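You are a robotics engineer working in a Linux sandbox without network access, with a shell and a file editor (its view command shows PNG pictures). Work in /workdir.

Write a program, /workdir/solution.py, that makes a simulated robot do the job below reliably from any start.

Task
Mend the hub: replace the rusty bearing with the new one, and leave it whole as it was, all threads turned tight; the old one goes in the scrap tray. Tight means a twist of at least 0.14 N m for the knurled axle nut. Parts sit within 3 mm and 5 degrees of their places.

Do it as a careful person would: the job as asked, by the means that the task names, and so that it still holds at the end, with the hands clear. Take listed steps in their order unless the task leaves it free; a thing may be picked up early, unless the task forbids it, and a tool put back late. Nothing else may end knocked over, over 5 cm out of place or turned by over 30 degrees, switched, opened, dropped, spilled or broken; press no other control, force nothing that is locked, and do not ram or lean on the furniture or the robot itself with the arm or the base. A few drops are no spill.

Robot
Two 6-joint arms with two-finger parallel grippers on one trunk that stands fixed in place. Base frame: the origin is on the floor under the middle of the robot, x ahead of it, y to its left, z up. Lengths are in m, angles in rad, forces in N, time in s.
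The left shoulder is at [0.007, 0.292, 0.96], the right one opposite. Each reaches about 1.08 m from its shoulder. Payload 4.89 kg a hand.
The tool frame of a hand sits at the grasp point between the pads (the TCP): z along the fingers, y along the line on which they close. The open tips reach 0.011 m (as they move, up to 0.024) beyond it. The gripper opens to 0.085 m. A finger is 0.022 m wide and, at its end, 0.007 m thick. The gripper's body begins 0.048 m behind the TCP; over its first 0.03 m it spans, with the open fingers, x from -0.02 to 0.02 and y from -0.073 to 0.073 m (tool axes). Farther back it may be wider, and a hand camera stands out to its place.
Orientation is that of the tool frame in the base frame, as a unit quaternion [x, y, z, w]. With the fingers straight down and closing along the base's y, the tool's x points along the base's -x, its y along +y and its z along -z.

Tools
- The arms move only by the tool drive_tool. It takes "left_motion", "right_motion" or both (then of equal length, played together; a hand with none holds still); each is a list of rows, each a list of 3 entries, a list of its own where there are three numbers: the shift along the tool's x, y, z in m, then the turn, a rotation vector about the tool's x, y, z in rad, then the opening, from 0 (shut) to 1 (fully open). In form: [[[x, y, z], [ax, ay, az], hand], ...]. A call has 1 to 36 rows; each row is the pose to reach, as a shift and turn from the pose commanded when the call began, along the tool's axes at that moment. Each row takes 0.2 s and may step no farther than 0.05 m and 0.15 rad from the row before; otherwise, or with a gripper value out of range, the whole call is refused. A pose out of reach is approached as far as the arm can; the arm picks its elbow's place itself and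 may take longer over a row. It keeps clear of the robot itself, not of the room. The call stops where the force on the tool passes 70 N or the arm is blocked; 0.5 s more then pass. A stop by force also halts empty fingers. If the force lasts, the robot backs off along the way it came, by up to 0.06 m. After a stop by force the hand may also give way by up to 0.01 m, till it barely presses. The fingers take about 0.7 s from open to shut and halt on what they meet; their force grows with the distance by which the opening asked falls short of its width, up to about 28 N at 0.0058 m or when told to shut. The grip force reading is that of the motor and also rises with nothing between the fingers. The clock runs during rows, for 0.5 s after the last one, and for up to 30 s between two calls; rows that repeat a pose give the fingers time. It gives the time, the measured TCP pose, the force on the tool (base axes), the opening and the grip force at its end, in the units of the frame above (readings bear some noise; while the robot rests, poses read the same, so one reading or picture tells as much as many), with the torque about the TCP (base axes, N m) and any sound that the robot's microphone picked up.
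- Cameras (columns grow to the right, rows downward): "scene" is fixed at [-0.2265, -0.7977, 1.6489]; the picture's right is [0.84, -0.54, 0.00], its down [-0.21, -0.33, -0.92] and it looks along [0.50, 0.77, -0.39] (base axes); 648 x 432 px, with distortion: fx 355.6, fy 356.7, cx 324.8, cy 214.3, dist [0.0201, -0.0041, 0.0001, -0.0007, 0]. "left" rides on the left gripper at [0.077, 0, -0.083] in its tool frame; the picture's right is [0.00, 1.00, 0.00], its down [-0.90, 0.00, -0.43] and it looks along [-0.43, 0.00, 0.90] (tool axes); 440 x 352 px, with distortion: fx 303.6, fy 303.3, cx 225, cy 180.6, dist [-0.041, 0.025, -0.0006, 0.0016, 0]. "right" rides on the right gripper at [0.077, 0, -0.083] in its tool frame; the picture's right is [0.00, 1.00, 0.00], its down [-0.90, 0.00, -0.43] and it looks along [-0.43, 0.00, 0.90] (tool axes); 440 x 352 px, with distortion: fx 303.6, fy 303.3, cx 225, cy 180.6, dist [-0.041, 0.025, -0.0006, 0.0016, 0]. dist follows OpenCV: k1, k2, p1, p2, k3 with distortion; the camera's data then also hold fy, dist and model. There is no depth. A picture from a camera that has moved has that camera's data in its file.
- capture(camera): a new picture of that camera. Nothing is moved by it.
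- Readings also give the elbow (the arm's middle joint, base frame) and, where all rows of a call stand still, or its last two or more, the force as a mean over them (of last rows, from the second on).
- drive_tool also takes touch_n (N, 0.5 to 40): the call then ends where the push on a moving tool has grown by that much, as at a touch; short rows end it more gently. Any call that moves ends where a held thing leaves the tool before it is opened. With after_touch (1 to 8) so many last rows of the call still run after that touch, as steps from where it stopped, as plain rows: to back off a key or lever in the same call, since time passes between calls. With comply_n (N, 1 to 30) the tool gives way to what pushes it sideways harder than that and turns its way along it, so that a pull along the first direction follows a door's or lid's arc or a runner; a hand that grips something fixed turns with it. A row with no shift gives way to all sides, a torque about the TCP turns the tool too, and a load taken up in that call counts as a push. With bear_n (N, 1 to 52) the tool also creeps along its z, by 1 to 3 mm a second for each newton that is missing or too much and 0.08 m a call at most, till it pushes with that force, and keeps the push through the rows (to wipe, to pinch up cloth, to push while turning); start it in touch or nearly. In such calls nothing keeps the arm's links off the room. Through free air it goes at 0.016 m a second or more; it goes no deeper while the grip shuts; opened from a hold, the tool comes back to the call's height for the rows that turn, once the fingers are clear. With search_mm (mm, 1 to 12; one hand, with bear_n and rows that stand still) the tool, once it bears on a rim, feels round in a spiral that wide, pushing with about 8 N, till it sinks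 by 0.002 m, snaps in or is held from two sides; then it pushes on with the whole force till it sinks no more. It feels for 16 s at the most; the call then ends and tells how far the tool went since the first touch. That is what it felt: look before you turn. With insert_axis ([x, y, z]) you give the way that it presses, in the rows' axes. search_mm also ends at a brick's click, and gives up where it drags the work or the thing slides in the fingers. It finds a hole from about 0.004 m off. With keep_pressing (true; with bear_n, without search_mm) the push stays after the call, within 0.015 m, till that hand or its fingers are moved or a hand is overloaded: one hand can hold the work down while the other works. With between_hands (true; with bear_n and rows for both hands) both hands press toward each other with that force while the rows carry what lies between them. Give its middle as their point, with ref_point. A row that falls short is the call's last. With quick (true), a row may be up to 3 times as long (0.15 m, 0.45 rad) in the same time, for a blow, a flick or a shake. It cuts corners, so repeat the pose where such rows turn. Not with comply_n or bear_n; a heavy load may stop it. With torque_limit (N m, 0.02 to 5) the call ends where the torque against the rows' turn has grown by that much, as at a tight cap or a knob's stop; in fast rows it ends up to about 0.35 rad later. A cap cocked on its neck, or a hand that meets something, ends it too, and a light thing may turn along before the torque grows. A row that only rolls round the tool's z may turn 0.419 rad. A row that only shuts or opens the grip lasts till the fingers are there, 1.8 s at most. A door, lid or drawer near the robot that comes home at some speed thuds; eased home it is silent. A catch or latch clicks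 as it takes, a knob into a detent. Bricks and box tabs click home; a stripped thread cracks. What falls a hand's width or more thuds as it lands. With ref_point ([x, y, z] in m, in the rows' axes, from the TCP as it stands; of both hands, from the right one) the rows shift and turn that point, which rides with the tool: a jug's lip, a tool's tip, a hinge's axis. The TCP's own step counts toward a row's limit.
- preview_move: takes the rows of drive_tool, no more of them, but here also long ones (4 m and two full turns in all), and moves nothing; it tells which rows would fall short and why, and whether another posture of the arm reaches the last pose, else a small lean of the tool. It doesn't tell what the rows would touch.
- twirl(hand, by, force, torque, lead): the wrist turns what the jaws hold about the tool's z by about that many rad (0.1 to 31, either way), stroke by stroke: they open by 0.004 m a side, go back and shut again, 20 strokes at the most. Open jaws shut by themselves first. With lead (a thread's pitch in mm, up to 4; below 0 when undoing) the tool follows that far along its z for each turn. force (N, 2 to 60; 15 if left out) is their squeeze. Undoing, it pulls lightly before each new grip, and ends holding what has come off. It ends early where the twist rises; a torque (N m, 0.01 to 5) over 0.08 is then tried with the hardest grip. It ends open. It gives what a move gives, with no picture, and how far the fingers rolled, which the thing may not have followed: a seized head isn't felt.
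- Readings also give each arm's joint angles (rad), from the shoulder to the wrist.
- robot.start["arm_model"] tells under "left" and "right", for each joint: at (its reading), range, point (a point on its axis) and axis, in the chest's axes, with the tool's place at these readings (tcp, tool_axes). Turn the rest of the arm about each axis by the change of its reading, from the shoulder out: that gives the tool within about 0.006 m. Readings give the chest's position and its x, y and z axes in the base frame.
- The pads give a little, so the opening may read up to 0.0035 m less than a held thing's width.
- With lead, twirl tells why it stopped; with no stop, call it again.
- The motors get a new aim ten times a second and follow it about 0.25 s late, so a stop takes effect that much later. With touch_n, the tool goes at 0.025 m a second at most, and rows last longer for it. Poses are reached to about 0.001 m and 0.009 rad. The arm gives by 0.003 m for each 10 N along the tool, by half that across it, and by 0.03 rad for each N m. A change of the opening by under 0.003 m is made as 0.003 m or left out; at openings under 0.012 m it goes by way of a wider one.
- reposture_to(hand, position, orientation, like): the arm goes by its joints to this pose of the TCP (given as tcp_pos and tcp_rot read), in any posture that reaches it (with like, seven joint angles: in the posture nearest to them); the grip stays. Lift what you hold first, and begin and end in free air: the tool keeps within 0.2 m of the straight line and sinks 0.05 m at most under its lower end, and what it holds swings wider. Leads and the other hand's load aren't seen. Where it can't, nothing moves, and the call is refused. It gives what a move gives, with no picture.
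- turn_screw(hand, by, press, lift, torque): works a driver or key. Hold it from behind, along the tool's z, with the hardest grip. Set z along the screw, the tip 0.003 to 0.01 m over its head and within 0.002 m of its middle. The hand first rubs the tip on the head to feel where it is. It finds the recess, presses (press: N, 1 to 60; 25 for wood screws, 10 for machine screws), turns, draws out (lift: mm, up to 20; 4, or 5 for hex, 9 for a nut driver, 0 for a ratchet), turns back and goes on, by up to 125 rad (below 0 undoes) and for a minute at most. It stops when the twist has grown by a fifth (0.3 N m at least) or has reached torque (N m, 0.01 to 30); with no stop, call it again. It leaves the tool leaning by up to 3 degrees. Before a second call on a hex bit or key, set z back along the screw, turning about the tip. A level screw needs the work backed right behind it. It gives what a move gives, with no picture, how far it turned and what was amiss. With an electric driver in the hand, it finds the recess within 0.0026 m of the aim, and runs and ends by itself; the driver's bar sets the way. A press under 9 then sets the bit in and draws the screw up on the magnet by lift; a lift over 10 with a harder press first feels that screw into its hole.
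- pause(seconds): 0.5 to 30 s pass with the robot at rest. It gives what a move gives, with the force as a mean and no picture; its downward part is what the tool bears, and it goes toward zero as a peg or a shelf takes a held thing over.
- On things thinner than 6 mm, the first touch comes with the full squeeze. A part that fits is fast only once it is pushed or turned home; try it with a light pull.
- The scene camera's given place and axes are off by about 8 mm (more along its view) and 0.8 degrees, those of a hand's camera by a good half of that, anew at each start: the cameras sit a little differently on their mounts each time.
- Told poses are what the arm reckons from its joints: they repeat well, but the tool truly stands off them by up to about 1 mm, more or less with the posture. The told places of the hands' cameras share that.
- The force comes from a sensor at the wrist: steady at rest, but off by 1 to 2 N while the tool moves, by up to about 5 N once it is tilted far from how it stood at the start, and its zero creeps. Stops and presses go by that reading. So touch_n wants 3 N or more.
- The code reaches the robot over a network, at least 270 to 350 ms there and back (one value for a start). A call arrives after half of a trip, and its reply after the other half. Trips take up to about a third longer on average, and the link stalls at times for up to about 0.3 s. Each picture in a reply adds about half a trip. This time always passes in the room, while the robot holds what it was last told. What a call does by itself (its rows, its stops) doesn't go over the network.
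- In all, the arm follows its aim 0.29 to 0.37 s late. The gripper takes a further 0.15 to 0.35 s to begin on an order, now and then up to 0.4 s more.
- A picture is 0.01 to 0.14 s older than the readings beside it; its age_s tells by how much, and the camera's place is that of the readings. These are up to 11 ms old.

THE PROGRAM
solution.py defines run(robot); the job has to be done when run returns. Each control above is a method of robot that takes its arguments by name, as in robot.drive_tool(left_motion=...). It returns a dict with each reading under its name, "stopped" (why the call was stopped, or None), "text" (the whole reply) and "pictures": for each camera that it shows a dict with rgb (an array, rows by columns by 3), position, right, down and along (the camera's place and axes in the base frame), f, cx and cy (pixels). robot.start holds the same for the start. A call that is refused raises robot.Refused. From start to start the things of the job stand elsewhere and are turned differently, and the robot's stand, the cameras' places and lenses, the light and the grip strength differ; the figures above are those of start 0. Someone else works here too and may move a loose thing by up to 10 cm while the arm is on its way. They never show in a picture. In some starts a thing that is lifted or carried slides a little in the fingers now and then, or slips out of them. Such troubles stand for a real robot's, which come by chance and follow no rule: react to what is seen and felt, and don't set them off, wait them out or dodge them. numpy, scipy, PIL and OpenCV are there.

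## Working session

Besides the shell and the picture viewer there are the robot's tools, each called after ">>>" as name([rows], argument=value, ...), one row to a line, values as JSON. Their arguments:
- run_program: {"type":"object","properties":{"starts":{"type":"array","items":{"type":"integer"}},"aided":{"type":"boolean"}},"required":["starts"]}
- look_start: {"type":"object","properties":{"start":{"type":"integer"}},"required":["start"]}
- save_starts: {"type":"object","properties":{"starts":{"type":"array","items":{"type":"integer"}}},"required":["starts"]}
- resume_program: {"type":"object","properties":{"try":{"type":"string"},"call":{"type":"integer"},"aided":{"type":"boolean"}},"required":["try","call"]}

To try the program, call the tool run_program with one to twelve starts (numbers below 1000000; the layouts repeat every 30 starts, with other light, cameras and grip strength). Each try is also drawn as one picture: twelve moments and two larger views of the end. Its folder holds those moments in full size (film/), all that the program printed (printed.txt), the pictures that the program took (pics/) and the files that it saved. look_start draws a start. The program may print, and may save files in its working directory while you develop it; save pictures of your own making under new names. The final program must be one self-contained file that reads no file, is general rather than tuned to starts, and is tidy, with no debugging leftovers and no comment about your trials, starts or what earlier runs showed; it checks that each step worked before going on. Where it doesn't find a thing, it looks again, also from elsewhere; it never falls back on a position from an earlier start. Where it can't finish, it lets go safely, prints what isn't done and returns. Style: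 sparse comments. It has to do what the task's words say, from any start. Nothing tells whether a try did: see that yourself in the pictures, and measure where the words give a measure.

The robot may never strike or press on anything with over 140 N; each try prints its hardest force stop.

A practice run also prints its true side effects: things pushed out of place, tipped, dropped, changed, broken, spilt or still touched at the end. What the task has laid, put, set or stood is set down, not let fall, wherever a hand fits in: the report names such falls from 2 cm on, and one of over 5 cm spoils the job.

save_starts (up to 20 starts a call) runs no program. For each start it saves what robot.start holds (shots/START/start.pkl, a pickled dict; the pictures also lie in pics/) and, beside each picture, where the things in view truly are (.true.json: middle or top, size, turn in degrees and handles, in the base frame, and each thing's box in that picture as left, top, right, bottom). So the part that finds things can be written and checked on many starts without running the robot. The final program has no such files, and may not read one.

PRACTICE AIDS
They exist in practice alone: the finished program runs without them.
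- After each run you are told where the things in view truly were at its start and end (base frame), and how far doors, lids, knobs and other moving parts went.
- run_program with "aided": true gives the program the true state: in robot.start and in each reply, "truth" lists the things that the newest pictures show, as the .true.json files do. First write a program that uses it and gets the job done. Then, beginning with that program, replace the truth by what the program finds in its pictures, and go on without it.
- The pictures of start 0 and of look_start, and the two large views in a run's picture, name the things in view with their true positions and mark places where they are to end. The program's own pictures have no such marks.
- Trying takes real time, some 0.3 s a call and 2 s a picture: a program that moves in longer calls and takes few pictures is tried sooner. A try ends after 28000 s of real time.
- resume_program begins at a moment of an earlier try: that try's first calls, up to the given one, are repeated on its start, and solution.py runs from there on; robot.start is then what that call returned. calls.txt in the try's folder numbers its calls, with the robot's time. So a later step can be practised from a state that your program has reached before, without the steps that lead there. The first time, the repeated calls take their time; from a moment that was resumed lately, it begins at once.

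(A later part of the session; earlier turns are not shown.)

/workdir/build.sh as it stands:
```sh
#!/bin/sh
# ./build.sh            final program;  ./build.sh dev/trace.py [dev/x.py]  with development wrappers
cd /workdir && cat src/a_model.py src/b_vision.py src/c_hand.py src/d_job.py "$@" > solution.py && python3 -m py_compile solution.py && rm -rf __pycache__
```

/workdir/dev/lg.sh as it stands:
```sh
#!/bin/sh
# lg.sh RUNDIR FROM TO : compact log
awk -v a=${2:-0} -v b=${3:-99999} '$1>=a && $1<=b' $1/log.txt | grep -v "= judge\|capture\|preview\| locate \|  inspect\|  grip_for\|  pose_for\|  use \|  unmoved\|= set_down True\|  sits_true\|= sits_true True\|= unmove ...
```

>>> run_program(starts=[108,94], aided=true)

```text
start 108: the program ran to its end; ended at 875 s after 325 calls; force stops 0; side effects: none; picture: runs/026_start108/film.png
truly, at the start (base frame, m): new bearing middle [0.633, 0.097, 0.855], turned -151.0 degrees; hub shell middle [0.64, -0.11, 0.932], turned -90.0 degrees; dust cover middle [0.64, -0.11, 0.972], turned -90.0 degrees; knurled axle nut middle [0.64, -0.11, 0.986], turned -90.0 degrees; scrap top [0.68, -0.3, 0.854], turned -90.0 degrees; axle vise middle [0.64, -0.11, 0.922], turned -90.0 degrees; tumble dryer water tank middle [0.513, 0.078, 0.768], slid to 0.0 (shut 0.0, open 0.2); tumble dryer program dial middle [0.431, -0.105, 0.776], turned to -0.0 degrees (shut 0.0, open 315.0); washing machine start button middle [0.464, 0.275, 0.76], slid to -0.0 (shut 0.0, open 0.002); scrap tray middle [0.68, -0.3, 0.861], turned -90.0 degrees
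truly, at the end (base frame, m): new bearing middle [0.633, 0.097, 0.855], turned -151.0 degrees; spacer sleeve middle [0.521, -0.27, 0.875], turned -105.0 degrees; hub shell middle [0.57, 0.03, 0.885], turned -90.0 degrees; dust cover middle [0.521, -0.18, 0.856], turned -90.0 degrees; knurled axle nut middle [0.521, -0.04, 0.857], turned 114.0 degrees; rusty bearing middle [0.64, -0.11, 0.901], turned -90.0 degrees; scrap top [0.68, -0.3, 0.854], turned -90.0 degrees; foot pump pedal middle [0.45, -0.59, 0.867], turned to -0.0 degrees (shut 0.0, open 24.0)
truly, parts that move: tumble dryer water tank slides from 0 (shut) to 200 (open) mm: 0 at the start, 0 to 0 on the way, 0 at the end; tumble dryer program dial turns from 0 (shut) to 315 (open) degrees: -0 at the start, -0 to -0 on the way, -0 at the end; washing machine start button slides from 0 (shut) to 2 (open) mm: -0 at the start, -0 to -0 on the way, -0 at the end; tumble dryer power button slides from 0 (shut) to 2 (open) mm: -0 at the start, -0 to -0 on the way, -0 at the end; tumble dryer door turns from 0 (shut) to 130 (open) degrees: 0 at the start, 0 to 0 on the way, 0 at the end; washing machine power button slides from 0 (shut) to 2 (open) mm: -0 at the start, -0 to -0 on the way, -0 at the end; tumble dryer start button slides from 0 (shut) to 2 (open) mm: -0 at the start, -0 to -0 on the way, -0 at the end; foot pump pedal turns from 0 (shut) to 24 (open) degrees: -0 at the start, -0 to -0 on the way, -0 at the end
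end t 875 cpu 54 pics 62

start 94: the program ran to its end; ended at 1006 s after 347 calls; force stops 0; side effects: none; picture: runs/026_start94/film.png
truly, at the start (base frame, m): new bearing middle [0.591, -0.027, 0.855], turned -154.0 degrees; hub shell middle [0.69, -0.16, 0.932], turned -90.0 degrees; dust cover middle [0.69, -0.16, 0.972], turned -90.0 degrees; knurled axle nut middle [0.69, -0.16, 0.986], turned -90.0 degrees; scrap top [0.73, -0.35, 0.854], turned -90.0 degrees; scrap tray middle [0.73, -0.35, 0.861], turned -90.0 degrees; foot pump pedal middle [0.5, -0.64, 0.867], turned to -0.0 degrees (shut 0.0, open 24.0)
truly, at the end (base frame, m): new bearing middle [0.591, -0.027, 0.855], turned -154.0 degrees; spacer sleeve middle [0.559, -0.11, 0.875], turned 118.0 degrees; hub shell middle [0.57, -0.31, 0.885], turned -90.0 degrees; dust cover middle [0.71, 0.04, 0.856], turned -90.0 degrees; knurled axle nut middle [0.57, -0.23, 0.857], turned -150.0 degrees; rusty bearing middle [0.69, -0.16, 0.901], turned -90.0 degrees; scrap top [0.73, -0.35, 0.854], turned -90.0 degrees; foot pump pedal middle [0.5, -0.64, 0.867], turned to -0.0 degrees (shut 0.0, open 24.0)
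truly, parts that move: foot pump pedal turns from 0 (shut) to 24 (open) degrees: -0 at the start, -0 to -0 on the way, -0 at the end; tumble dryer program dial turns from 0 (shut) to 315 (open) degrees: -0 at the start, -0 to -0 on the way, -0 at the end; tumble dryer water tank slides from 0 (shut) to 200 (open) mm: 0 at the start, 0 to 0 on the way, 0 at the end; tumble dryer power button slides from 0 (shut) to 2 (open) mm: -0 at the start, -0 to -0 on the way, -0 at the end; tumble dryer start button slides from 0 (shut) to 2 (open) mm: -0 at the start, -0 to -0 on the way, -0 at the end; tumble dryer door turns from 0 (shut) to 130 (open) degrees: 0 at the start, 0 to 0 on the way, 0 at the end; washing machine start button slides from 0 (shut) to 2 (open) mm: -0 at the start, -0 to -0 on the way, -0 at the end; washing machine power button slides from 0 (shut) to 2 (open) mm: -0 at the start, -0 to -0 on the way, -0 at the end
end t 1006 cpu 101 pics 80
```

```bash
cd /workdir; for r in runs/026_*; do echo $r; cat $r/drops.txt; grep PRINT $r/log.txt | cut -c1-150; done
```

```text
runs/026_start108
  776 no pose left spacer sleeve [-0.12  -0.16   0.025] [0. 0. 1.] true(t+0) [-0.12  -0.16   0.025] tilt 0
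  823 no pose front spacer sleeve [-0.12  -0.16   0.025] [0. 0. 1.] true(t+0) [-0.12  -0.16   0.025] tilt 0
  868 no pose right spacer sleeve [-0.12  -0.16   0.025] [0. 0. 1.] true(t+0) [-0.119 -0.16   0.025] tilt 0
DONE
 600.5    PRINT Setback: the hub shell slipped.
 621.2    PRINT Setback: the hub shell slipped.
runs/026_start94
  748 laid left spacer sleeve [0.002 0.071 0.009] [ 1.   -0.01  0.  ] true(t+0) [0.002 0.071 0.008] tilt 90
  929 restood spacer sleeve [-0.13   0.049  0.025] [0. 0. 1.] true(t+0) [-0.131  0.05   0.024] tilt 0
  970 no pose front spacer sleeve [-0.13   0.05   0.025] [0. 0. 1.] true(t+0) [-0.131  0.05   0.024] tilt 0
JOB FAIL the spacer sleeve slipped
 832.6    PRINT Setback: the spacer sleeve lay too close to something.
```

```bash
cd /workdir; f() { sh dev/lg.sh $1 $2 $3 230 | grep -v "set_down \[\|= set_down False" | uniq; }; f runs/026_start108 555 665; echo; f runs/026_start94 970 1010 | tail -12
```

```text
 555.8 #150 {'touch_n': 9} p [0.6399, -0.1103, 1.033] F [0.4, 0.0, -0.2] Tz 0.01 w 0.0367 
 555.8 put_aside
 555.8 = pose_for ([ 0.5205 -0.1801 0.8742], R(z=[ 0. 0. -1.] y=[0. 1. 0.]))
 555.8 = grip_for ([ 0.5204 -0.1801 0.8748], R(z=[ 0. 0. -1.] y=[0. 1. 0.]), 0.0510)
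 555.8 = pose_for ([ 0.5205 -0.1801 0.8742], R(z=[ 0. 0. -1.] y=[0. 1. 0.]))
 567.1 #155 {'touch_n': 7} p [0.5207, -0.1804, 0.9242] F [0.6, 0.1, 0.3] Tz 0.01 w 0.0367 
 570.5 #157 {'touch_n': 4} p [0.5208, -0.1805, 0.886] F [-0.1, -0.5, 0.5] Tz 0.03 w 0.0367 
 573.9 #158 {'touch_n': 4} p [0.5206, -0.1802, 0.8745] F [0.6, -0.2, 1.4] Tz 0.02 w 0.0367 row 13: TOUCH
 581.1 = inspect <dust cover [ 0.5216 -0.1804 0.8503] tilt 0.00 G err_mm [ 0.6 -0.4 -0.2]>
 581.1 until hub shell fn fn
 585.6 = inspect <hub shell [ 0.6404 -0.1101 0.897 ] tilt 0.00 err_mm [ 0.4 -0.1 -0. ]>
 585.6 = grip_for ([ 0.6404 -0.1101 0.9807], R(z=[ 0. 0. -1.] y=[0. 1. 0.]), 0.0560)
 590.1 #171 {'touch_n': 7} p [0.6407, -0.1101, 1.021] F [0.6, -0.1, 0.7] Tz 0.02 w 0.0565 
 593.4 #172 {'touch_n': 6} p [0.6407, -0.11, 0.9851] F [0.2, -0.3, 0.3] Tz 0.01 w 0.0565 
 600.5 #176 {'touch_n': 9} p [0.6403, -0.1101, 1.0029] F [0.4, 1.0, 0.4] Tz 0.05 w 0.0115 row 8: the held thing left the tool; the commanded pose is now the measured one
 600.5 PRINT Setback: the hub shell slipped.
 600.5 recover
 607.0 = inspect <hub shell [ 0.6404 -0.1101 0.8972] tilt 0.00 err_mm [ 0.4 -0.1 0.2]>
 607.0 = grip_for ([ 0.6404 -0.1101 0.981 ], R(z=[ 0. 0. -1.] y=[0. 1. 0.]), 0.0560)
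 611.5 #185 {'touch_n': 7} p [0.6404, -0.1097, 1.0211] F [0.6, -0.2, 0.3] Tz 0.02 w 0.0562 
 614.8 #186 {'touch_n': 6} p [0.6406, -0.1102, 0.985] F [0.4, -0.3, 0.9] Tz 0.04 w 0.0562 
 621.2 #190 {'touch_n': 9} p [0.6402, -0.1099, 1.0002] F [0.7, 0.3, -0.1] Tz 0.0 w 0.0277 row 7: the held thing left the tool; the commanded pose is now the measured one
 621.2 PRINT Setback: the hub shell slipped.
 621.2 recover
 628.3 = inspect <hub shell [ 0.6404 -0.1101 0.8969] tilt 0.00 err_mm [ 0.4 -0.1 -0.1]>
 628.3 = grip_for ([ 0.6404 -0.1101 0.9807], R(z=[ 0. 0. -1.] y=[0. 1. 0.]), 0.0560)
 632.7 #199 {'touch_n': 7} p [0.6405, -0.1095, 1.021] F [0.3, -0.1, 1.0] Tz 0.02 w 0.0565 
 636.2 #200 {'touch_n': 6} p [0.6409, -0.1106, 0.9848] F [0.7, -0.3, 0.7] Tz 0.01 w 0.0565 
 651.0 #207 {'touch_n': 9} p [0.6397, -0.1097, 1.0704] F [0.9, 0.4, -1.1] Tz 0.04 w 0.0421 
 653.3 #208 {'touch_n': 9} p [0.6403, -0.1096, 1.0913] F [0.6, -0.3, -0.6] Tz 0.02 w 0.0421 
 653.3 put_aside
 653.3 = pose_for ([0.57 0.0299 0.9344], R(z=[ 0. 0. -1.] y=[0. 1. 0.]))
 653.3 = grip_for ([0.5704 0.0299 0.934 ], R(z=[ 0. 0. -1.] y=[0. 1. 0.]), 0.0560)
 653.3 = pose_for ([0.57 0.0299 0.9344], R(z=[ 0. 0. -1.] y=[0. 1. 0.]))

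 970.5 SAY no pose front
 977.2 = inspect <spacer sleeve [ 0.5602 -0.1097 0.8505] tilt 0.00 G err_mm [1.2 0.3 0.5]>
 977.2 = grip_for ([ 0.5481 -0.1097 0.9017], R(z=[ 0.72 0. -0.7 ] y=[0. 1. 0.]), 0.0330)
 985.5 #336 {'touch_n': 7} p [0.548, -0.11, 0.942] F [0.6, 0.4, 0.1] Tz -0.03 w 0.0327 
 989.7 #338 {'touch_n': 6} p [0.5478, -0.11, 0.9058] F [0.4, 0.3, 0.2] Tz -0.04 w 0.0327 
 992.6 put_aside
 992.6 = pose_for ([ 0.548 -0.1096 0.9013], R(z=[ 0.72 0. -0.7 ] y=[0. 1. 0.]))
 992.6 = grip_for ([ 0.56 -0.1096 0.9009], R(z=[ 0. 0. -1.] y=[0. 1. 0.]), 0.0330)
 992.6 = pose_for ([ 0.548 -0.1096 0.9013], R(z=[ 0.72 0. -0.7 ] y=[0. 1. 0.]))
1000.2 #345 {} p [0.5476, -0.1102, 1.0578] F [0.5, 0.2, -0.5] Tz 0.0 w 0.0 row 1: the held thing left the tool; the commanded pose is now the measured one
1000.2 recover
```

```bash
cd /workdir; cp -r src src_bak_026; sed -n 95,330p src/d_job.py
```

```text
    def map_top(self):
        """Map the bare part of the top, and from it the foot of the leaflet behind."""
        xs, ys = np.arange(-0.26, 0.32, CELL), np.arange(-0.36, 0.36, CELL)
        self.grid = self.hub + np.stack(np.meshgrid(xs, ys, 0, indexing='ij'), -1)[:, :, 0]
        around = np.abs(apart(self.grid, self.hub) - 0.095) < 0.015
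        bare = np.zeros_like(around)
        for offset, yaw in LOOKOUTS[:3]:
            view = self.overlook(self.hub + (*offset, 0), WIDE, yaw)
            if view:
                plain = cv2.erode(view.plain(self.grid).astype(np.uint8), np.ones((3, 3)))
                labels = cv2.connectedComponents(plain, connectivity=4)[1]
                bare |= labels == 1 + np.argmax(np.bincount(labels[around], minlength=2)[1:])
        if not bare.any():
            raise Mishap('no bare place was seen')
        self.room = cv2.distanceTransform(np.pad(bare, 1).astype(np.uint8), cv2.DIST_L2, 5)[1:-1, 1:-1] * CELL
        self.bounds = np.array([self.grid[bare].min(0), self.grid[bare].max(0)])[:, :2]
        back = xs[len(xs) - 1 - np.argmax(bare[::-1], 0)]
        foot = np.median(back[(ys > -0.12) & (ys < 0.05)]) + 0.003
        end = ys[(ys > 0) & (back > foot + 0.02)].min(initial=ys[-1])
        self.at[LEAFLET] = Body(LEAFLET, self.hub + (foot, end, 0), spin(Y * LEAFLET_LEAN))

    def candidates(self, view, shape):
        """Places on the top where the thing's colour shows."""
        colour = 'dark' if shape == NUT else shape.colour
        hiding = [body for body in self.at.values() if body.shape != shape and (
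            body.shape == LEAFLET or colour in ('black', 'dark') or colour == 'yellow' and body.shape in (TRAY, AXLE))]
        face = 1.3e-4 if shape == NUT else 2 * shape.radius * max(shape.height, 1.4 * shape.radius)
        points = view.blobs(colour, self.top + min(shape.height / 2, 0.02), hiding, (0.08 * face, 3 * face))
        if shape == NUT:
            points += view.blobs('knurled', self.top + 0.01, hiding, (5e-4, 25e-4))
        points = [p for p in points if np.all((self.bounds[0] - 0.02 < p[:2]) & (p[:2] < self.bounds[1] + 0.06))]
        last = self.at.get(shape, self.at[VISE]).foot
        return sorted(points, key=lambda p: apart(p, last))[:4]

    def resting(self, shape, point, rot):
        """The thing standing or lying on the top, with its middle over a point."""
        upright = rot[2, 2] > 0.5
        middle = point * FLAT + Z * (self.top + (shape.height / 2 if upright else shape.radius))
        body = Body(shape, middle - rot[:, 2] * shape.height / 2, rot, upright)
        body.foot[2] += TRAY_FLOOR * (shape != TRAY and self.in_tray(body))
        return body

    def judge(self, views, body):
        """Fit a guess to the views, within the freedom that its support leaves, and score it."""
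        shape, others, doubt = body.shape, self.others(body.shape), 0
        if shape == VISE:
            riders = [replace(b, foot=body.foot + (b.foot - self.hub), rot=body.rot) for b in self.stack()[1:]]
            others = [b for b in others if b not in self.stack()] + riders
        if shape.boxes:
            share = fit(views, [body], others, (0.01, 0.01, 0), (0, 0, 0.2))
        elif self.on_axle(body):
            body.foot, body.rot = self.hub * FLAT + Z * body.foot[2], np.eye(3)
            share = fit(views, [body], others, (0, 0, 0.003), reaches=(5, 3, 2))
        elif body.grounded or abs(body.rot[2, 2]) < 1e-6:
            share = fit(views, [body], others, (0.008, 0.008, 0), (0, 0, 0 if body.grounded else 0.2))
            doubt = 0.25 * (body.gap(others) < -0.002)
        else:
            share = fit(views, [body], others, 0.008, 0.15)
            at_edge = np.abs(self.bounds - body.middle[:2]).min() < 0.045
            doubt = 0.1 if at_edge or body.gap(others) < 0.005 else 0.5   # it needs something to lean on
        in_sight = np.mean(np.concatenate([view.shows(body.rims(view.eye)[0][0], others) for view in views]))
        return share * (min(1, colour_match(views, body, others) / 0.45) * min(1, in_sight / 0.45)) ** 2 - doubt

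    def recognise(self, views, shape, askew=False):
        """The thing as the views show it, or None: where expected, else standing elsewhere, or also askew."""
        expected = [replace(self.at[shape])] if shape in self.at else []
        if shape.seat and views[0].shows(self.hub + Z * shape.seat):
            rises = np.arange(0, 0.017, 0.002) if shape == NUT else (0,)
            expected += [Body(shape, self.hub + Z * (shape.seat + rise), np.eye(3)) for rise in rises]
        seen = [(view, point) for view in views for point in self.candidates(view, shape)]
        standing = [self.resting(shape, point, spin(Z * yaw))
                    for (_, point), yaw in product(seen, (0, 0.8, 1.6, 2.4) if shape.boxes else (0,))]
        best, found = FAIR, None
        for guesses in (expected, standing, self.odd_guesses(seen, shape) if askew else ()):
            for guess in guesses:
                score = self.judge(views, guess)
                unlikely = shape.seat and not guess.grounded and (askew or self.wary)
                if score > max(best, GOOD if unlikely else 0):
                    best, found = score, guess
            if best > (0.9 if shape.boxes else GOOD) and not askew:
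                break
        if askew and found and not self.on_axle(found):
            return way_up(views, found, self.at[shape] if shape == NUT else self.at[VISE])
        return found

    def odd_guesses(self, seen, shape):
        """The part on its side or leaning, wherever two views' rays to its colour meet."""
        middles = []
        for (first, a), (second, b) in combinations(seen, 2):
            rays = np.stack([a - first.eye, second.eye - b], -1)
            along = np.linalg.lstsq(rays, second.eye - first.eye, rcond=None)[0]
            middle = first.eye + rays[:, 0] * along[0]
            meet = np.linalg.norm(middle - second.eye + rays[:, 1] * along[1]) < 0.008
            if meet and -0.01 < middle[2] - self.top < 0.1 and all(np.linalg.norm(middle - m) > 0.01 for m in middles):
                middles.append(middle)
        for middle in middles[:4]:
            for turn in circle(12)[:6] * np.pi / 2:
                yield self.resting(shape, middle, spin(turn))
            for turn in (np.zeros(3), *circle(6) * 0.55, *circle(8) * 1.1):
                yield Body(shape, middle - spin(turn)[:, 2] * shape.height / 2, spin(turn))

    def close_views(self, shape, point, yaw, sides=()):
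        """Two or more pictures of a point from close by, or none."""
        at_hub = apart(point, self.hub) < 0.06
        stands = [(yaw, 0, 0.035), (yaw, 0.45 * at_hub, -0.035), *((side, 0.45, 0) for side in sides)]
        views = list(filter(None, [self.overlook(point, CLOSE, *stand) for stand in stands]))
        if len(views) < 2:
            return []
        if at_hub and shape != VISE:
            self.note(self.recognise(views, VISE) or self.locate(VISE))
        return views

    def as_expected(self, body, point):
        if body.shape.boxes:
            return apart(body.middle, point) < 0.03
        was = self.at.get(body.shape)
        return self.on_axle(body) or not self.wary and was and was.grounded and apart(body.foot, was.foot) < 0.005

    def inspect(self, shape, point, yaw=0.0):
        """Look closely for the thing near a point, and from all round unless it is as expected."""
        views = self.close_views(shape, point, yaw)
        body = views and self.recognise(views, shape)
        if not body or not self.as_expected(body, point):
            places = [body.middle] if body else [p for view in views for p in self.candidates(view, shape)]
            views = places and self.close_views(shape, min(places, key=lambda p: apart(p, point)), yaw, (-1.3, 0, 1.3))
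            body = views and self.recognise(views, shape, askew=bool(shape.seat))
        if not body:
            return None
        self.note(body)
        for other in list(self.at.values()):
            if other.grounded and other.shape not in (shape, VISE) and not self.still_there(views[0], other):
                self.note(self.recognise(views, other.shape) or other)
        return body

    def still_there(self, view, body):
        """False only if the place is in plain sight and the thing is not in it."""
        others = self.others(body.shape)
        seen = view.shows(body.rims(view.eye)[-1][0], others)
        return seen.sum() < max(0.8 * len(seen), 20) or colour_match([view], body, others) > 0.15

    def note(self, body):
        if body.shape == VISE:
            if apart(body.foot, self.hub) < 0.0013:
                return
            for rider in self.stack()[1:]:
                rider.foot = rider.foot + body.foot - self.hub
            self.at[AXLE].rot = body.rot
        self.at[body.shape] = body

    def locate(self, shape):
        """Find a thing: where it last was, or else from further and further places."""
        body, tried = shape in self.at and self.inspect(shape, self.at[shape].middle), []
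        for offset, yaw in LOOKOUTS:
            view = not body and self.overlook(self.hub + (*offset, 0), WIDE, yaw)
            for point in self.candidates(view, shape) if view else ():
                if not body and sum(apart(point, p) < 0.025 for p in tried) < 2:
                    tried.append(point)
                    body = self.inspect(shape, point, yaw)
        if not body:
            raise Failure(f'the {shape.name} was not found')
        return body


# ---------------------------------------------------------------- the job

SLANT = 0.56   # a bearing is held aslant, or the palm would meet the axle before it is seated
STEEP = 0.8    # held so, a part can be both stood and laid on its side
ACROSS = np.pi / 2
ANY_PITCH = (0, SLANT / 2, SLANT, STEEP, ACROSS)
PLAY = 0.014   # how much wider than a part the fingers open
TWIST = 0.2    # N m that the nut must bear without turning
TRIES = 20


class Job(Bench):
    laid = run_down = tight = False

    def survey(self):
        self.left.rest()
        views = self.calibrate([self.find_hub()], height_known=False)
        self.map_top()
        rise = self.feel_top() - self.top
        for body in self.at.values():
            body.foot = body.foot + Z * rise
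        self.fit_camera(views, 0)
        self.right.clear_z = self.left.clear_z = self.top + AXLE.height + 0.012
        self.locate(TRAY)
        self.locate(NEW)
        for shape in (RUSTY, SPACER):
            self.at[shape] = Body(shape, self.hub + Z * shape.seat, np.eye(3))

    def feel_top(self):
        hand, spot = self.hand, self.free_spots()[0]
        hand.go(spot + Z * (tip_reach(0) + 0.01), DOWN, 0)
        if not hand.move(hand.aim - Z * 0.02, step=CREEP, touch_n=4):
            raise Mishap('the top was not felt where it was seen')
        return hand.tcp[2] - tip_reach(0)

    def free_spots(self):
        """Bare places near the hub, the best first; a slanted hand needs room in front of things."""
        points, room = self.grid[::5, ::5] * FLAT + Z * self.top, self.room[::5, ::5]
        things = [body for body in self.others() if body.shape != LEAFLET]
        room = np.min([room, *(body.distance(points) for body in things)], axis=0)
        spacing = np.min([apart((points - body.middle) * (0.45, 1, 0), 0) for body in things], axis=0)
        worth = np.minimum(room, 0.065) + np.minimum(spacing, 0.085) - 0.15 * apart(points, self.hub)
        worth[(room < 0.035) | (points[..., 0] > self.hub[0] + 0.03)] = -1
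        spots = []
        while worth.max() > -1:
            spots.append(points[np.unravel_index(worth.argmax(), worth.shape)])
            worth[apart(points, spots[-1]) < 0.035] = -1
        if not spots:
            raise Failure('there is no free place on the top')
        return spots

    def best_pose(self, hand, poses, width, part=None, play=PLAY):
        """Of poses (extra cost, tcp, rot) the most upright one in which the fingers can open and shut, or None."""
        poses = [(extra + np.arccos(-rot[2, 2].clip(-1, 1)) + 0.3 * np.linalg.norm(rotvec(rot @ DOWN)), tcp, rot)
                 for extra, tcp, rot in poses]
        clear, others = [], self.others(part and part.shape)
        for cost, tcp, rot in sorted(poses, key=lambda pose: pose[0]):
            if rot[2, 2] > -0.5 or len(clear) > 3 and cost > sorted(c[0] for c in clear)[3]:
                continue
            fingers, rest = hand.clearances(tcp, rot, width + play, [*others, part] if part else others, self.top)
            if fingers > 0.0005 and rest > 0.004 and min(hand.clearances(tcp, rot, width, others, self.top)) > 0:
                clear.append((cost + 150 * max(0, 0.004 - fingers) + 50 * max(0, 0.02 - rest), tcp, rot))
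        for _, tcp, rot in sorted(clear, key=lambda pose: pose[0])[:6]:
            if hand is not self.hand or hand.reaches(tcp, rot):
                return tcp, rot
        return None

    def grip_for(self, hand, body, pitches):
        """The TCP, axes and opening with which to take a part by its sides, or None."""
        shape, poses = body.shape, []
        for end in (body, body.turned_over()) if pitches == ANY_PITCH else (body,):
            level, wrong_end = end.tilt < 0.1, shape in SIDED and end is not body
```

```bash
cd /workdir && cat build.sh && ./build.sh && wc solution.py && sed -n 1,420p solution.py
```

```text
#!/bin/sh
# ./build.sh            final program;  ./build.sh dev/trace.py [dev/x.py]  with development wrappers
cd /workdir && cat src/a_model.py src/b_vision.py src/c_hand.py src/d_job.py "$@" > solution.py && python3 -m py_compile solution.py && rm -rf __pycache__
 1310  7838 63376 solution.py
"""Replace the rusty bearing of a hub that stands in an axle vise.

Things are found by fitting their outlines to the hand cameras' pictures. Every step begins
with a fresh look, so a part that has been moved or has slipped is taken from where it lies.
"""
from contextlib import suppress
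from dataclasses import dataclass, replace
from itertools import chain, combinations, product

import cv2
import numpy as np
from scipy.optimize import least_squares
from scipy.spatial.transform import Rotation

X, Y, Z = np.eye(3)
FLAT = np.array([1.0, 1.0, 0.0])


class Mishap(Exception):
    """A step went wrong, and may be tried again after a new look."""


class Short(Mishap):
    """The arm did not get all the way."""


class Failure(Exception):
    """The job cannot go on."""


def spin(vector):
    return cv2.Rodrigues(np.asarray(vector, float))[0]


def rotvec(matrix):
    return Rotation.from_matrix(matrix).as_rotvec()


def unit(v):
    return v / np.maximum(np.linalg.norm(v, axis=-1, keepdims=True), 1e-12)


def apart(a, b):
    return np.linalg.norm((a - b) * FLAT, axis=-1)


def circle(n):
    a = np.arange(n) * 2 * np.pi / n
    return np.stack([np.cos(a), np.sin(a), 0 * a], -1)


# ---------------------------------------------------------------- shapes

@dataclass(frozen=True)
class Shape:
    """Cylinders (radius, z0, z1) and boxes (x0, x1, y0, y1, z0, z1) that make one thing."""
    name: str
    colour: str
    cylinders: tuple = ()
    boxes: tuple = ()
    seat: float = 0.0    # height of its foot on the axle, over the vise's foot
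    width: float = 0.0   # between the fingers
    depth: float = 0.0   # of the finger tips under its top

    @property
    def height(self):
        return max(solid[-1] for solid in self.cylinders + self.boxes)

    @property
    def radius(self):
        return max([c[0] for c in self.cylinders] + [np.hypot(b[1], b[3]) for b in self.boxes])


def box(x, y, z0, z1):
    return (-x / 2, x / 2, -y / 2, y / 2, z0, z1)


NUT = Shape('axle nut', 'steel', ((0.0141, 0.0015, 0.014),), seat=0.129, width=0.029, depth=0.012)
COVER = Shape('dust cover', 'black', ((0.0185, 0.0015, 0.011),), seat=0.117, width=0.037, depth=0.009)
SHELL = Shape('hub shell', 'red', ((0.021, 0, 0.01), (0.0287, 0.01, 0.012), (0.018, 0.012, 0.058),
                                   (0.0287, 0.058, 0.06), (0.021, 0.06, 0.07)),
              seat=0.047, width=0.042, depth=0.008)
SPACER = Shape('spacer sleeve', 'yellow', ((0.0094, 0.001, 0.05),), seat=0.056, width=0.019, depth=0.023)
RUSTY = Shape('rusty bearing', 'brown', ((0.0157, 0.001, 0.0104),), seat=0.046, width=0.032, depth=0.0098)
NEW = replace(RUSTY, name='new bearing', colour='seal')
VISE = Shape('axle vise', 'blue', boxes=(box(0.09, 0.12, 0, 0.01), box(0.058, 0.09, 0.01, 0.034)))
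AXLE = Shape('axle', 'steel', ((0.01, 0.038, 0.046), (0.0058, 0.046, 0.145)), (box(0.036, 0.052, 0.036, 0.038),))
TRAY = Shape('scrap tray', 'yellow', boxes=(box(0.085, 0.1, 0, 0.022),))
TRAY_WALLS = Shape('scrap tray', 'yellow', boxes=(
    (-0.0425, -0.0395, -0.05, 0.05, 0, 0.022), (0.0395, 0.0425, -0.05, 0.05, 0, 0.022),
    (-0.0425, 0.0425, -0.05, -0.047, 0, 0.022), (-0.0425, 0.0425, 0.047, 0.05, 0, 0.022)))
LEAFLET = Shape('leaflet', 'white', boxes=((0, 0.01, -0.42, 0, 0, 0.32),))
SIDED = (SHELL, NUT)   # these go on one way up only
LEAFLET_LEAN = 0.63
TRAY_FLOOR = 0.004
SEAL_RADII = (0.0083, 0.0136)
NUT_BORE = 0.0065
PITCH_MM = 1.75


def tip_reach(opening):
    return np.interp(opening, (0, 0.032, 0.047, 0.085), (0.0236, 0.0232, 0.021, 0.011))


def gripper(opening):
    """Fingers and palm in the tool frame; the first four boxes are the fingers' ends."""
    y, tip = opening / 2, tip_reach(opening)
    side = [(-0.011, 0.011, y, y + 0.0075, tip - 0.04, tip),
            (-0.008, 0.008, y + 0.007, y + 0.0145, tip - 0.04, tip - 0.006),
            (-0.019, 0.019, y, y + 0.028, -0.05, tip - 0.04),
            (-0.014, 0.014, y, 0.062 + 0.13 * opening, -0.07, tip - 0.054)]
    both = [b for x0, x1, y0, y1, z0, z1 in side for b in ((x0, x1, y0, y1, z0, z1), (x0, x1, -y1, -y0, z0, z1))]
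    return Shape('gripper', 'black', boxes=(*both, box(0.04, 0.1, -0.08, -0.048)))


@dataclass(eq=False)
class Body:
    shape: Shape
    foot: np.ndarray
    rot: np.ndarray
    grounded: bool = False   # stands upright on the top

    @property
    def middle(self):
        return self.foot + self.rot[:, 2] * self.shape.height / 2

    @property
    def tilt(self):
        return np.arccos(np.clip(self.rot[2, 2], -1, 1))

    def turned_over(self):
        return Body(self.shape, 2 * self.middle - self.foot, self.rot @ spin(X * np.pi))

    def rings(self):
        """Points all over the side of a round part."""
        rings = [circle(24) * r + Z * z for r, z0, z1 in self.shape.cylinders for z in np.linspace(z0, z1, 5)]
        return np.vstack(rings) @ self.rot.T + self.foot

    def gap(self, others):
        """Distance of a round part from the nearest of other bodies, below 0 where they overlap."""
        return min(other.distance(self.rings()).min() for other in others)

    def distance(self, points):
        """Signed distance of points from the surface."""
        x, y, z = np.moveaxis((points - self.foot) @ self.rot, -1, 0)
        r = np.hypot(x, y)
        gaps = [(r - radius, np.maximum(z0 - z, z - z1)) for radius, z0, z1 in self.shape.cylinders]
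        gaps += [(np.maximum(x0 - x, x - x1), np.maximum(y0 - y, y - y1), np.maximum(z0 - z, z - z1))
                 for x0, x1, y0, y1, z0, z1 in self.shape.boxes]
        return np.min([np.linalg.norm(np.maximum(g, 0), axis=0) + np.minimum(np.max(g, axis=0), 0)
                       for g in gaps], axis=0)

    def hit(self, eye, points):
        """How far along the rays from the eye to the points the body begins, 1 being at the point."""
        o = (eye - self.foot) @ self.rot
        d = (points - eye) @ self.rot + 1e-12
        spans = []
        for radius, z0, z1 in self.shape.cylinders:
            a, b = (d[..., :2] ** 2).sum(-1), d[..., :2] @ o[:2]
            root = b * b - a * (o[:2] @ o[:2] - radius ** 2)
            half = np.sign(root) * np.sqrt(np.abs(root))
            ends = (z0 - o[2]) / d[..., 2], (z1 - o[2]) / d[..., 2]
            spans.append((np.maximum((-b - half) / a, np.minimum(*ends)),
                          np.minimum((-b + half) / a, np.maximum(*ends))))
        for solid in self.shape.boxes:
            ends = (np.array(solid[::2]) - o) / d, (np.array(solid[1::2]) - o) / d
            spans.append((np.minimum(*ends).max(-1), np.maximum(*ends).min(-1)))
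        return np.min([np.where((near < far) & (far > 0), near, np.inf) for near, far in spans], axis=0)

    def outline(self, eye):
        """Points of the outline as seen from the eye, and the way outward at each."""
        o = (eye - self.foot) @ self.rot
        points, along = [], []
        for radius, z0, z1 in self.shape.cylinders:
            ring = circle(int(radius * 3500) + 12)
            for z in (z0, z1):
                points.append(ring * radius + Z * z)
                along.append(np.cross(Z, ring))
            graze = np.arccos(radius / max(radius, np.hypot(o[0], o[1])))
            zs = np.arange(z0 + 0.001, z1, 0.002)
            for a in np.arctan2(o[1], o[0]) + np.array([graze, -graze]):
                points.append(spin(Z * a)[:, 0] * radius + np.outer(zs, Z))
                along.append(np.tile(Z, (len(zs), 1)))
        for solid in self.shape.boxes:
            limits = np.reshape(solid, (3, 2))
            for k in range(3):
                steps = np.arange(limits[k, 0] + 0.006, limits[k, 1] - 0.005, 0.003)
                grid = np.meshgrid(*[steps if i == k else limits[i] for i in range(3)])
                points.append(np.stack(grid, -1).reshape(-1, 3))
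                along.append(np.tile(np.eye(3)[k], (len(points[-1]), 1)))
        points = np.vstack(points) @ self.rot.T + self.foot
        side = unit(np.cross(np.vstack(along) @ self.rot.T, points - eye))
        ahead, behind = (np.isfinite(self.hit(eye, points + s * side)) for s in (5e-5, -5e-5))
        keep = ahead != behind
        return points[keep], (side * np.where(ahead, -1, 1)[:, None])[keep]

    def rims(self, eye):
        """The visible edges as (points, ways outward, colour within); the last tells the body best.

        Steel looks much like the top, so the new bearing is told by its seal, and a nut that lies
        on the top by the dark that shows through its bore."""
        if not (self.shape == NEW or self.shape == NUT and self.grounded):
            return [(*self.outline(eye), self.shape.colour)]
        o = (eye - self.foot) @ self.rot
        near, far = (self.shape.height, 0) if o[2] > 0 else (0, self.shape.height)
        ring = np.vstack([circle(48)] * 2)
        if self.shape == NEW:
            points = ring * np.repeat(SEAL_RADII, 48)[:, None] + Z * near
            outward, keep, colour = ring * np.repeat([-1, 1], 48)[:, None], slice(None), 'seal'
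        else:
            points = ring * NUT_BORE + np.outer(np.repeat([near, far], 48), Z)
            through = o + (points - o) * ((np.repeat([far, near], 48) - o[2]) / (points[:, 2] - o[2]))[:, None]
            outward, keep, colour = ring, apart(through, 0) < NUT_BORE, 'dark'
        side = unit(np.cross(np.cross(Z, ring), points - o))
        side *= np.sign((side * outward).sum(1))[:, None]
        return [(*self.outline(eye), 'steel'), (points[keep] @ self.rot.T + self.foot, side[keep] @ self.rot.T, colour)]


# ---------------------------------------------------------------- vision

CAMERA_AT = np.array([0.077, 0.0, -0.083])
CAMERA_AXES = np.array([[0, 1, 0], [-0.9028, 0, -0.43], [-0.43, 0, 0.9028]]).T


class View:
    """A hand camera's picture. `mount` is the camera's shift and turn off its nominal place."""

    def __init__(self, picture, tcp, opening, mount):
        self.told = np.stack([picture[k] for k in ('right', 'down', 'along')], -1)
        tool = self.told @ CAMERA_AXES.T
        self.told_eye = tcp + tool @ CAMERA_AT
        self.fingers = Body(gripper(opening), tcp, tool)
        self.mount = mount
        self.focal = np.array([picture['f'], picture.get('fy', picture['f'])])
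        self.centre = np.array([picture['cx'], picture['cy']])
        self.lens = np.asarray(picture.get('dist', np.zeros(5)), float)
        self.rgb = balanced(picture['rgb'])

    @property
    def eye(self):
        return self.told_eye + self.told @ self.mount[:3]

    @property
    def axes(self):
        return self.told @ spin(self.mount[3:])

    def project(self, points):
        c = (points - self.eye) @ self.axes
        x, y = np.moveaxis(np.clip(c[..., :2] / np.maximum(c[..., 2:], 1e-3), -1.2, 1.2), -1, 0)
        k1, k2, p1, p2, k3 = self.lens
        r2 = x * x + y * y
        gain = 1 + r2 * (k1 + r2 * (k2 + r2 * k3))
        bent = (x * gain + 2 * p1 * x * y + p2 * (r2 + 2 * x * x), y * gain + p1 * (r2 + 2 * y * y) + 2 * p2 * x * y)
        return np.stack(bent, -1) * self.focal + self.centre

    def on_plane(self, pixels, z):
        flat = cv2.undistortPoints(((pixels - self.centre) / self.focal)[:, None], np.eye(3), self.lens)[:, 0]
        rays = np.column_stack([flat, np.ones(len(flat))]) @ self.axes.T
        return self.eye + rays * (z - self.eye[2]) / np.minimum(rays[:, 2:], -0.05)

    def shows(self, points, bodies=()):
        """Which points are in the picture and hidden by neither the fingers nor the bodies."""
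        pixels = self.project(points)
        seen = np.all((pixels > 3) & (pixels < np.array(self.rgb.shape[1::-1]) - 4), -1)
        for body in (self.fingers, *bodies):
            seen &= body.hit(self.eye, points) > 0.995
        return seen

    def across(self, points, outward, others, steps):
        """For the visible edge points: the points, their pixels and normals, and the colours along these."""
        seen = self.shows(points + 0.001 * outward, others) & self.shows(points - 0.001 * outward, others)
        points, outward = points[seen], outward[seen]
        pixels = self.project(points)
        normals = unit(self.project(points + 1e-4 * outward) - pixels)
        lines = pixels[:, None] + np.reshape(steps, (-1, 1)) * normals[:, None]
        aside = normals[:, None, ::-1] * [1, -1]
        return points, pixels, normals, sum(sample(self.rgb, lines + k * aside) for k in (-1, 0, 1)) / 3

    def blobs(self, colour, z, hiding, area):
        """Middles, at height z, of the patches of a colour whose areas there lie in that range."""
        mask = self.knurled() if colour == 'knurled' else likeness(self.rgb, colour) > 0.5
        mask = cv2.morphologyEx(mask.astype(np.uint8), cv2.MORPH_OPEN, np.ones((2, 2)))
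        pixels = np.argwhere(mask)[:, ::-1]
        if not len(pixels):
            return []
        points = self.on_plane(pixels.astype(float), z)
        mask[mask > 0] = self.shows(points, hiding)
        count, labels = cv2.connectedComponents(cv2.dilate(mask, np.ones((3, 3))))
        labels = (labels * mask)[pixels[:, 1], pixels[:, 0]]
        rays = points - self.eye
        areas = (rays @ self.axes[:, 2]) ** 3 / np.abs(rays[:, 2]) / self.focal.prod()
        return [points[labels == k].mean(0) for k in range(1, count) if area[0] < areas[labels == k].sum() < area[1]]

    def knurled(self):
        """The broad patches of the picture that are grey and full of fine contrast."""
        slope = np.hypot(*np.gradient(np.log(self.rgb.mean(-1))))
        busy = cv2.medianBlur((slope > 0.022 + 1.5 * np.percentile(slope, 30)).astype(np.uint8), 9)
        busy &= cv2.medianBlur((likeness(self.rgb, 'steel') > 0.5).astype(np.uint8), 5)
        return cv2.morphologyEx(busy, cv2.MORPH_OPEN, cv2.getStructuringElement(cv2.MORPH_ELLIPSE, (13, 13)))

    def plain(self, grid):
        """Which cells of a grid on the top show a bare, even surface."""
        rgb = sample(self.rgb, self.project(grid))
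        level = rgb.mean(-1)
        slope = np.hypot(*np.gradient(cv2.GaussianBlur(np.log(level), (0, 0), 0.8)))
        tint = np.ptp(cv2.GaussianBlur(rgb, (0, 0), 1), axis=-1) / level
        return self.shows(grid) & (slope < 0.035) & (tint < 0.2) & (level > 0.42)


def balanced(rgb):
    """The picture scaled so that its bright, dull-coloured parts are a neutral 1."""
    rgb = cv2.GaussianBlur(rgb.astype(np.float32), (0, 0), 0.7) + 1
    pixels = rgb[::4, ::4].reshape(-1, 3)
    light = pixels.min(1)
    return rgb / np.median(pixels[light >= np.percentile(light, 60)], axis=0)


def likeness(rgb, colour):
    """About 1 for that colour and 0 for others."""
    r, g, b = np.moveaxis(rgb, -1, 0)
    level = (r + g + b) / 3 + 0.08
    dull = 2 - np.ptp(rgb, axis=-1) / level / 0.2
    value = {'red': (r - 1.6 * np.maximum(g, b)) / level / 0.45,
             'brown': np.minimum.reduce([r - 1.04 * g, 2.4 * g - r, 1.6 * b - g]) / level / 0.12,
             'yellow': (np.minimum(r, 1.4 * g) - 1.3 * b) / level / 0.4,
             'blue': (b - 1.15 * r) / level / 0.3,
             'seal': (b - 1.42 * np.maximum(r, g)) / level / 0.16,
             'black': np.minimum((0.55 - level) / 0.15, dull),
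             'dark': (0.42 - level) / 0.15,
             'steel': np.minimum((level - 0.3) / 0.1, dull)}[colour]
    return np.clip(value, 0, 1)


def sample(image, pixels):
    if not pixels.size:
        return np.zeros((*pixels.shape[:2], 3))
    pixels = pixels.astype(np.float32)
    return cv2.remap(image, pixels[..., 0], pixels[..., 1], cv2.INTER_LINEAR, borderMode=cv2.BORDER_REPLICATE)


def edges(view, body, others, reach):
    """Match the body's rims to the picture, by colour from afar and by contrast from near.

    Yields points, normals, the pixels found and their weights."""
    steps = np.arange(-reach - 1, reach + 1.01, 0.25)
    for points, outward, colour in body.rims(view.eye):
        if colour == 'steel' and reach > 5:
            continue
        points, pixels, normals, colours = view.across(points, outward, others, steps)
        if colour == 'steel' or reach < 3:
            change = np.linalg.norm(colours[:, :-8] - colours[:, 8:], axis=-1) / 0.15
        else:
            like = likeness(colours, colour)
            change = np.maximum(like[:, :-8] - like[:, 8:], 0) / 0.3
        best = np.argmax(change * np.exp(-0.5 * (steps[4:-4] / reach) ** 2), 1)
        off = steps[4:-4][best]
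        weights = np.minimum(change[np.arange(len(best)), best], 1) * (np.abs(off) < reach)
        yield points, normals, pixels + off[:, None] * normals, weights


def fit(views, bodies, others, shift, turn=0.0, camera=False, frame=np.eye(3), reaches=(12, 7, 4, 2, 2)):
    """Move the bodies as one till their rims match the views; return the share that matches.

    `shift` and `turn` are the spreads along and about the frame's axes, 0 where fixed.
    With `camera`, the camera's place on its mount is fitted too."""
    spread = np.concatenate([np.broadcast_to(s, 3) for s in (shift, turn, 0.005 * camera, 0.01 * camera)])
    free = spread > 0
    pivot, mount = bodies[0].middle, views[0].mount
    start, first = [(body.foot, body.rot) for body in bodies], mount.copy()

    def place(x):
        change = np.zeros(12)
        change[free] = x * spread[free]
        mount[:] = first + change[6:]
        rot = spin(frame @ change[3:6])
        for body, (foot, was) in zip(bodies, start):
            body.foot, body.rot = pivot + frame @ change[:3] + rot @ (foot - pivot), rot @ was

    def misses():
        return np.concatenate([((view.project(local @ body.rot.T + body.foot) - found) * normals).sum(1)
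                               for view, body, local, normals, found in matches])

    def residuals(x):
        place(x)
        miss = misses()
        return np.append(weights * miss / (1 + (miss / (0.3 * reach)) ** 2) ** 0.25, x)

    x, share = np.zeros(free.sum()), 0.0
    for reach in reaches:
        matches, weights = [], np.zeros(0)
        for view, body in product(views, bodies):
            rest = [b for b in (*bodies, *others) if b is not body]
            for points, normals, found, weight in edges(view, body, rest, reach):
                matches.append((view, body, (points - body.foot) @ body.rot, normals, found))
                weights = np.append(weights, weight)
        share = 0.0
        if len(weights) >= 20:
            x = least_squares(residuals, x, max_nfev=12).x
            place(x)
            share = np.mean(weights * (np.abs(misses()) < 1))
    return share


def colour_match(views, body, others):
    """How well the body's colour shows within its rim and not beyond it, up to 1."""
    scores = []
    for view in views:
        points, outward, colour = body.rims(view.eye)[-1]
        like = likeness(view.across(points, outward, others, (-1.7, 2.2))[3], colour)
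        scores += list(like[:, 0] - like[:, 1] * (colour != 'steel'))
    match = np.sum(scores) / max(len(scores), 20)
    if body.shape == NUT:
        face = body.foot + (circle(24) * 0.0105 + Z * NUT.height) @ body.rot.T
        match *= np.mean([likeness(sample(view.rgb, view.project(face)[None]), 'steel') for view in views])
    return match


def way_up(views, body, was):
    """The part with the right end as its top: the shell's flat face, else the end nearer to how it was."""
    ends = body, body.turned_over()
```

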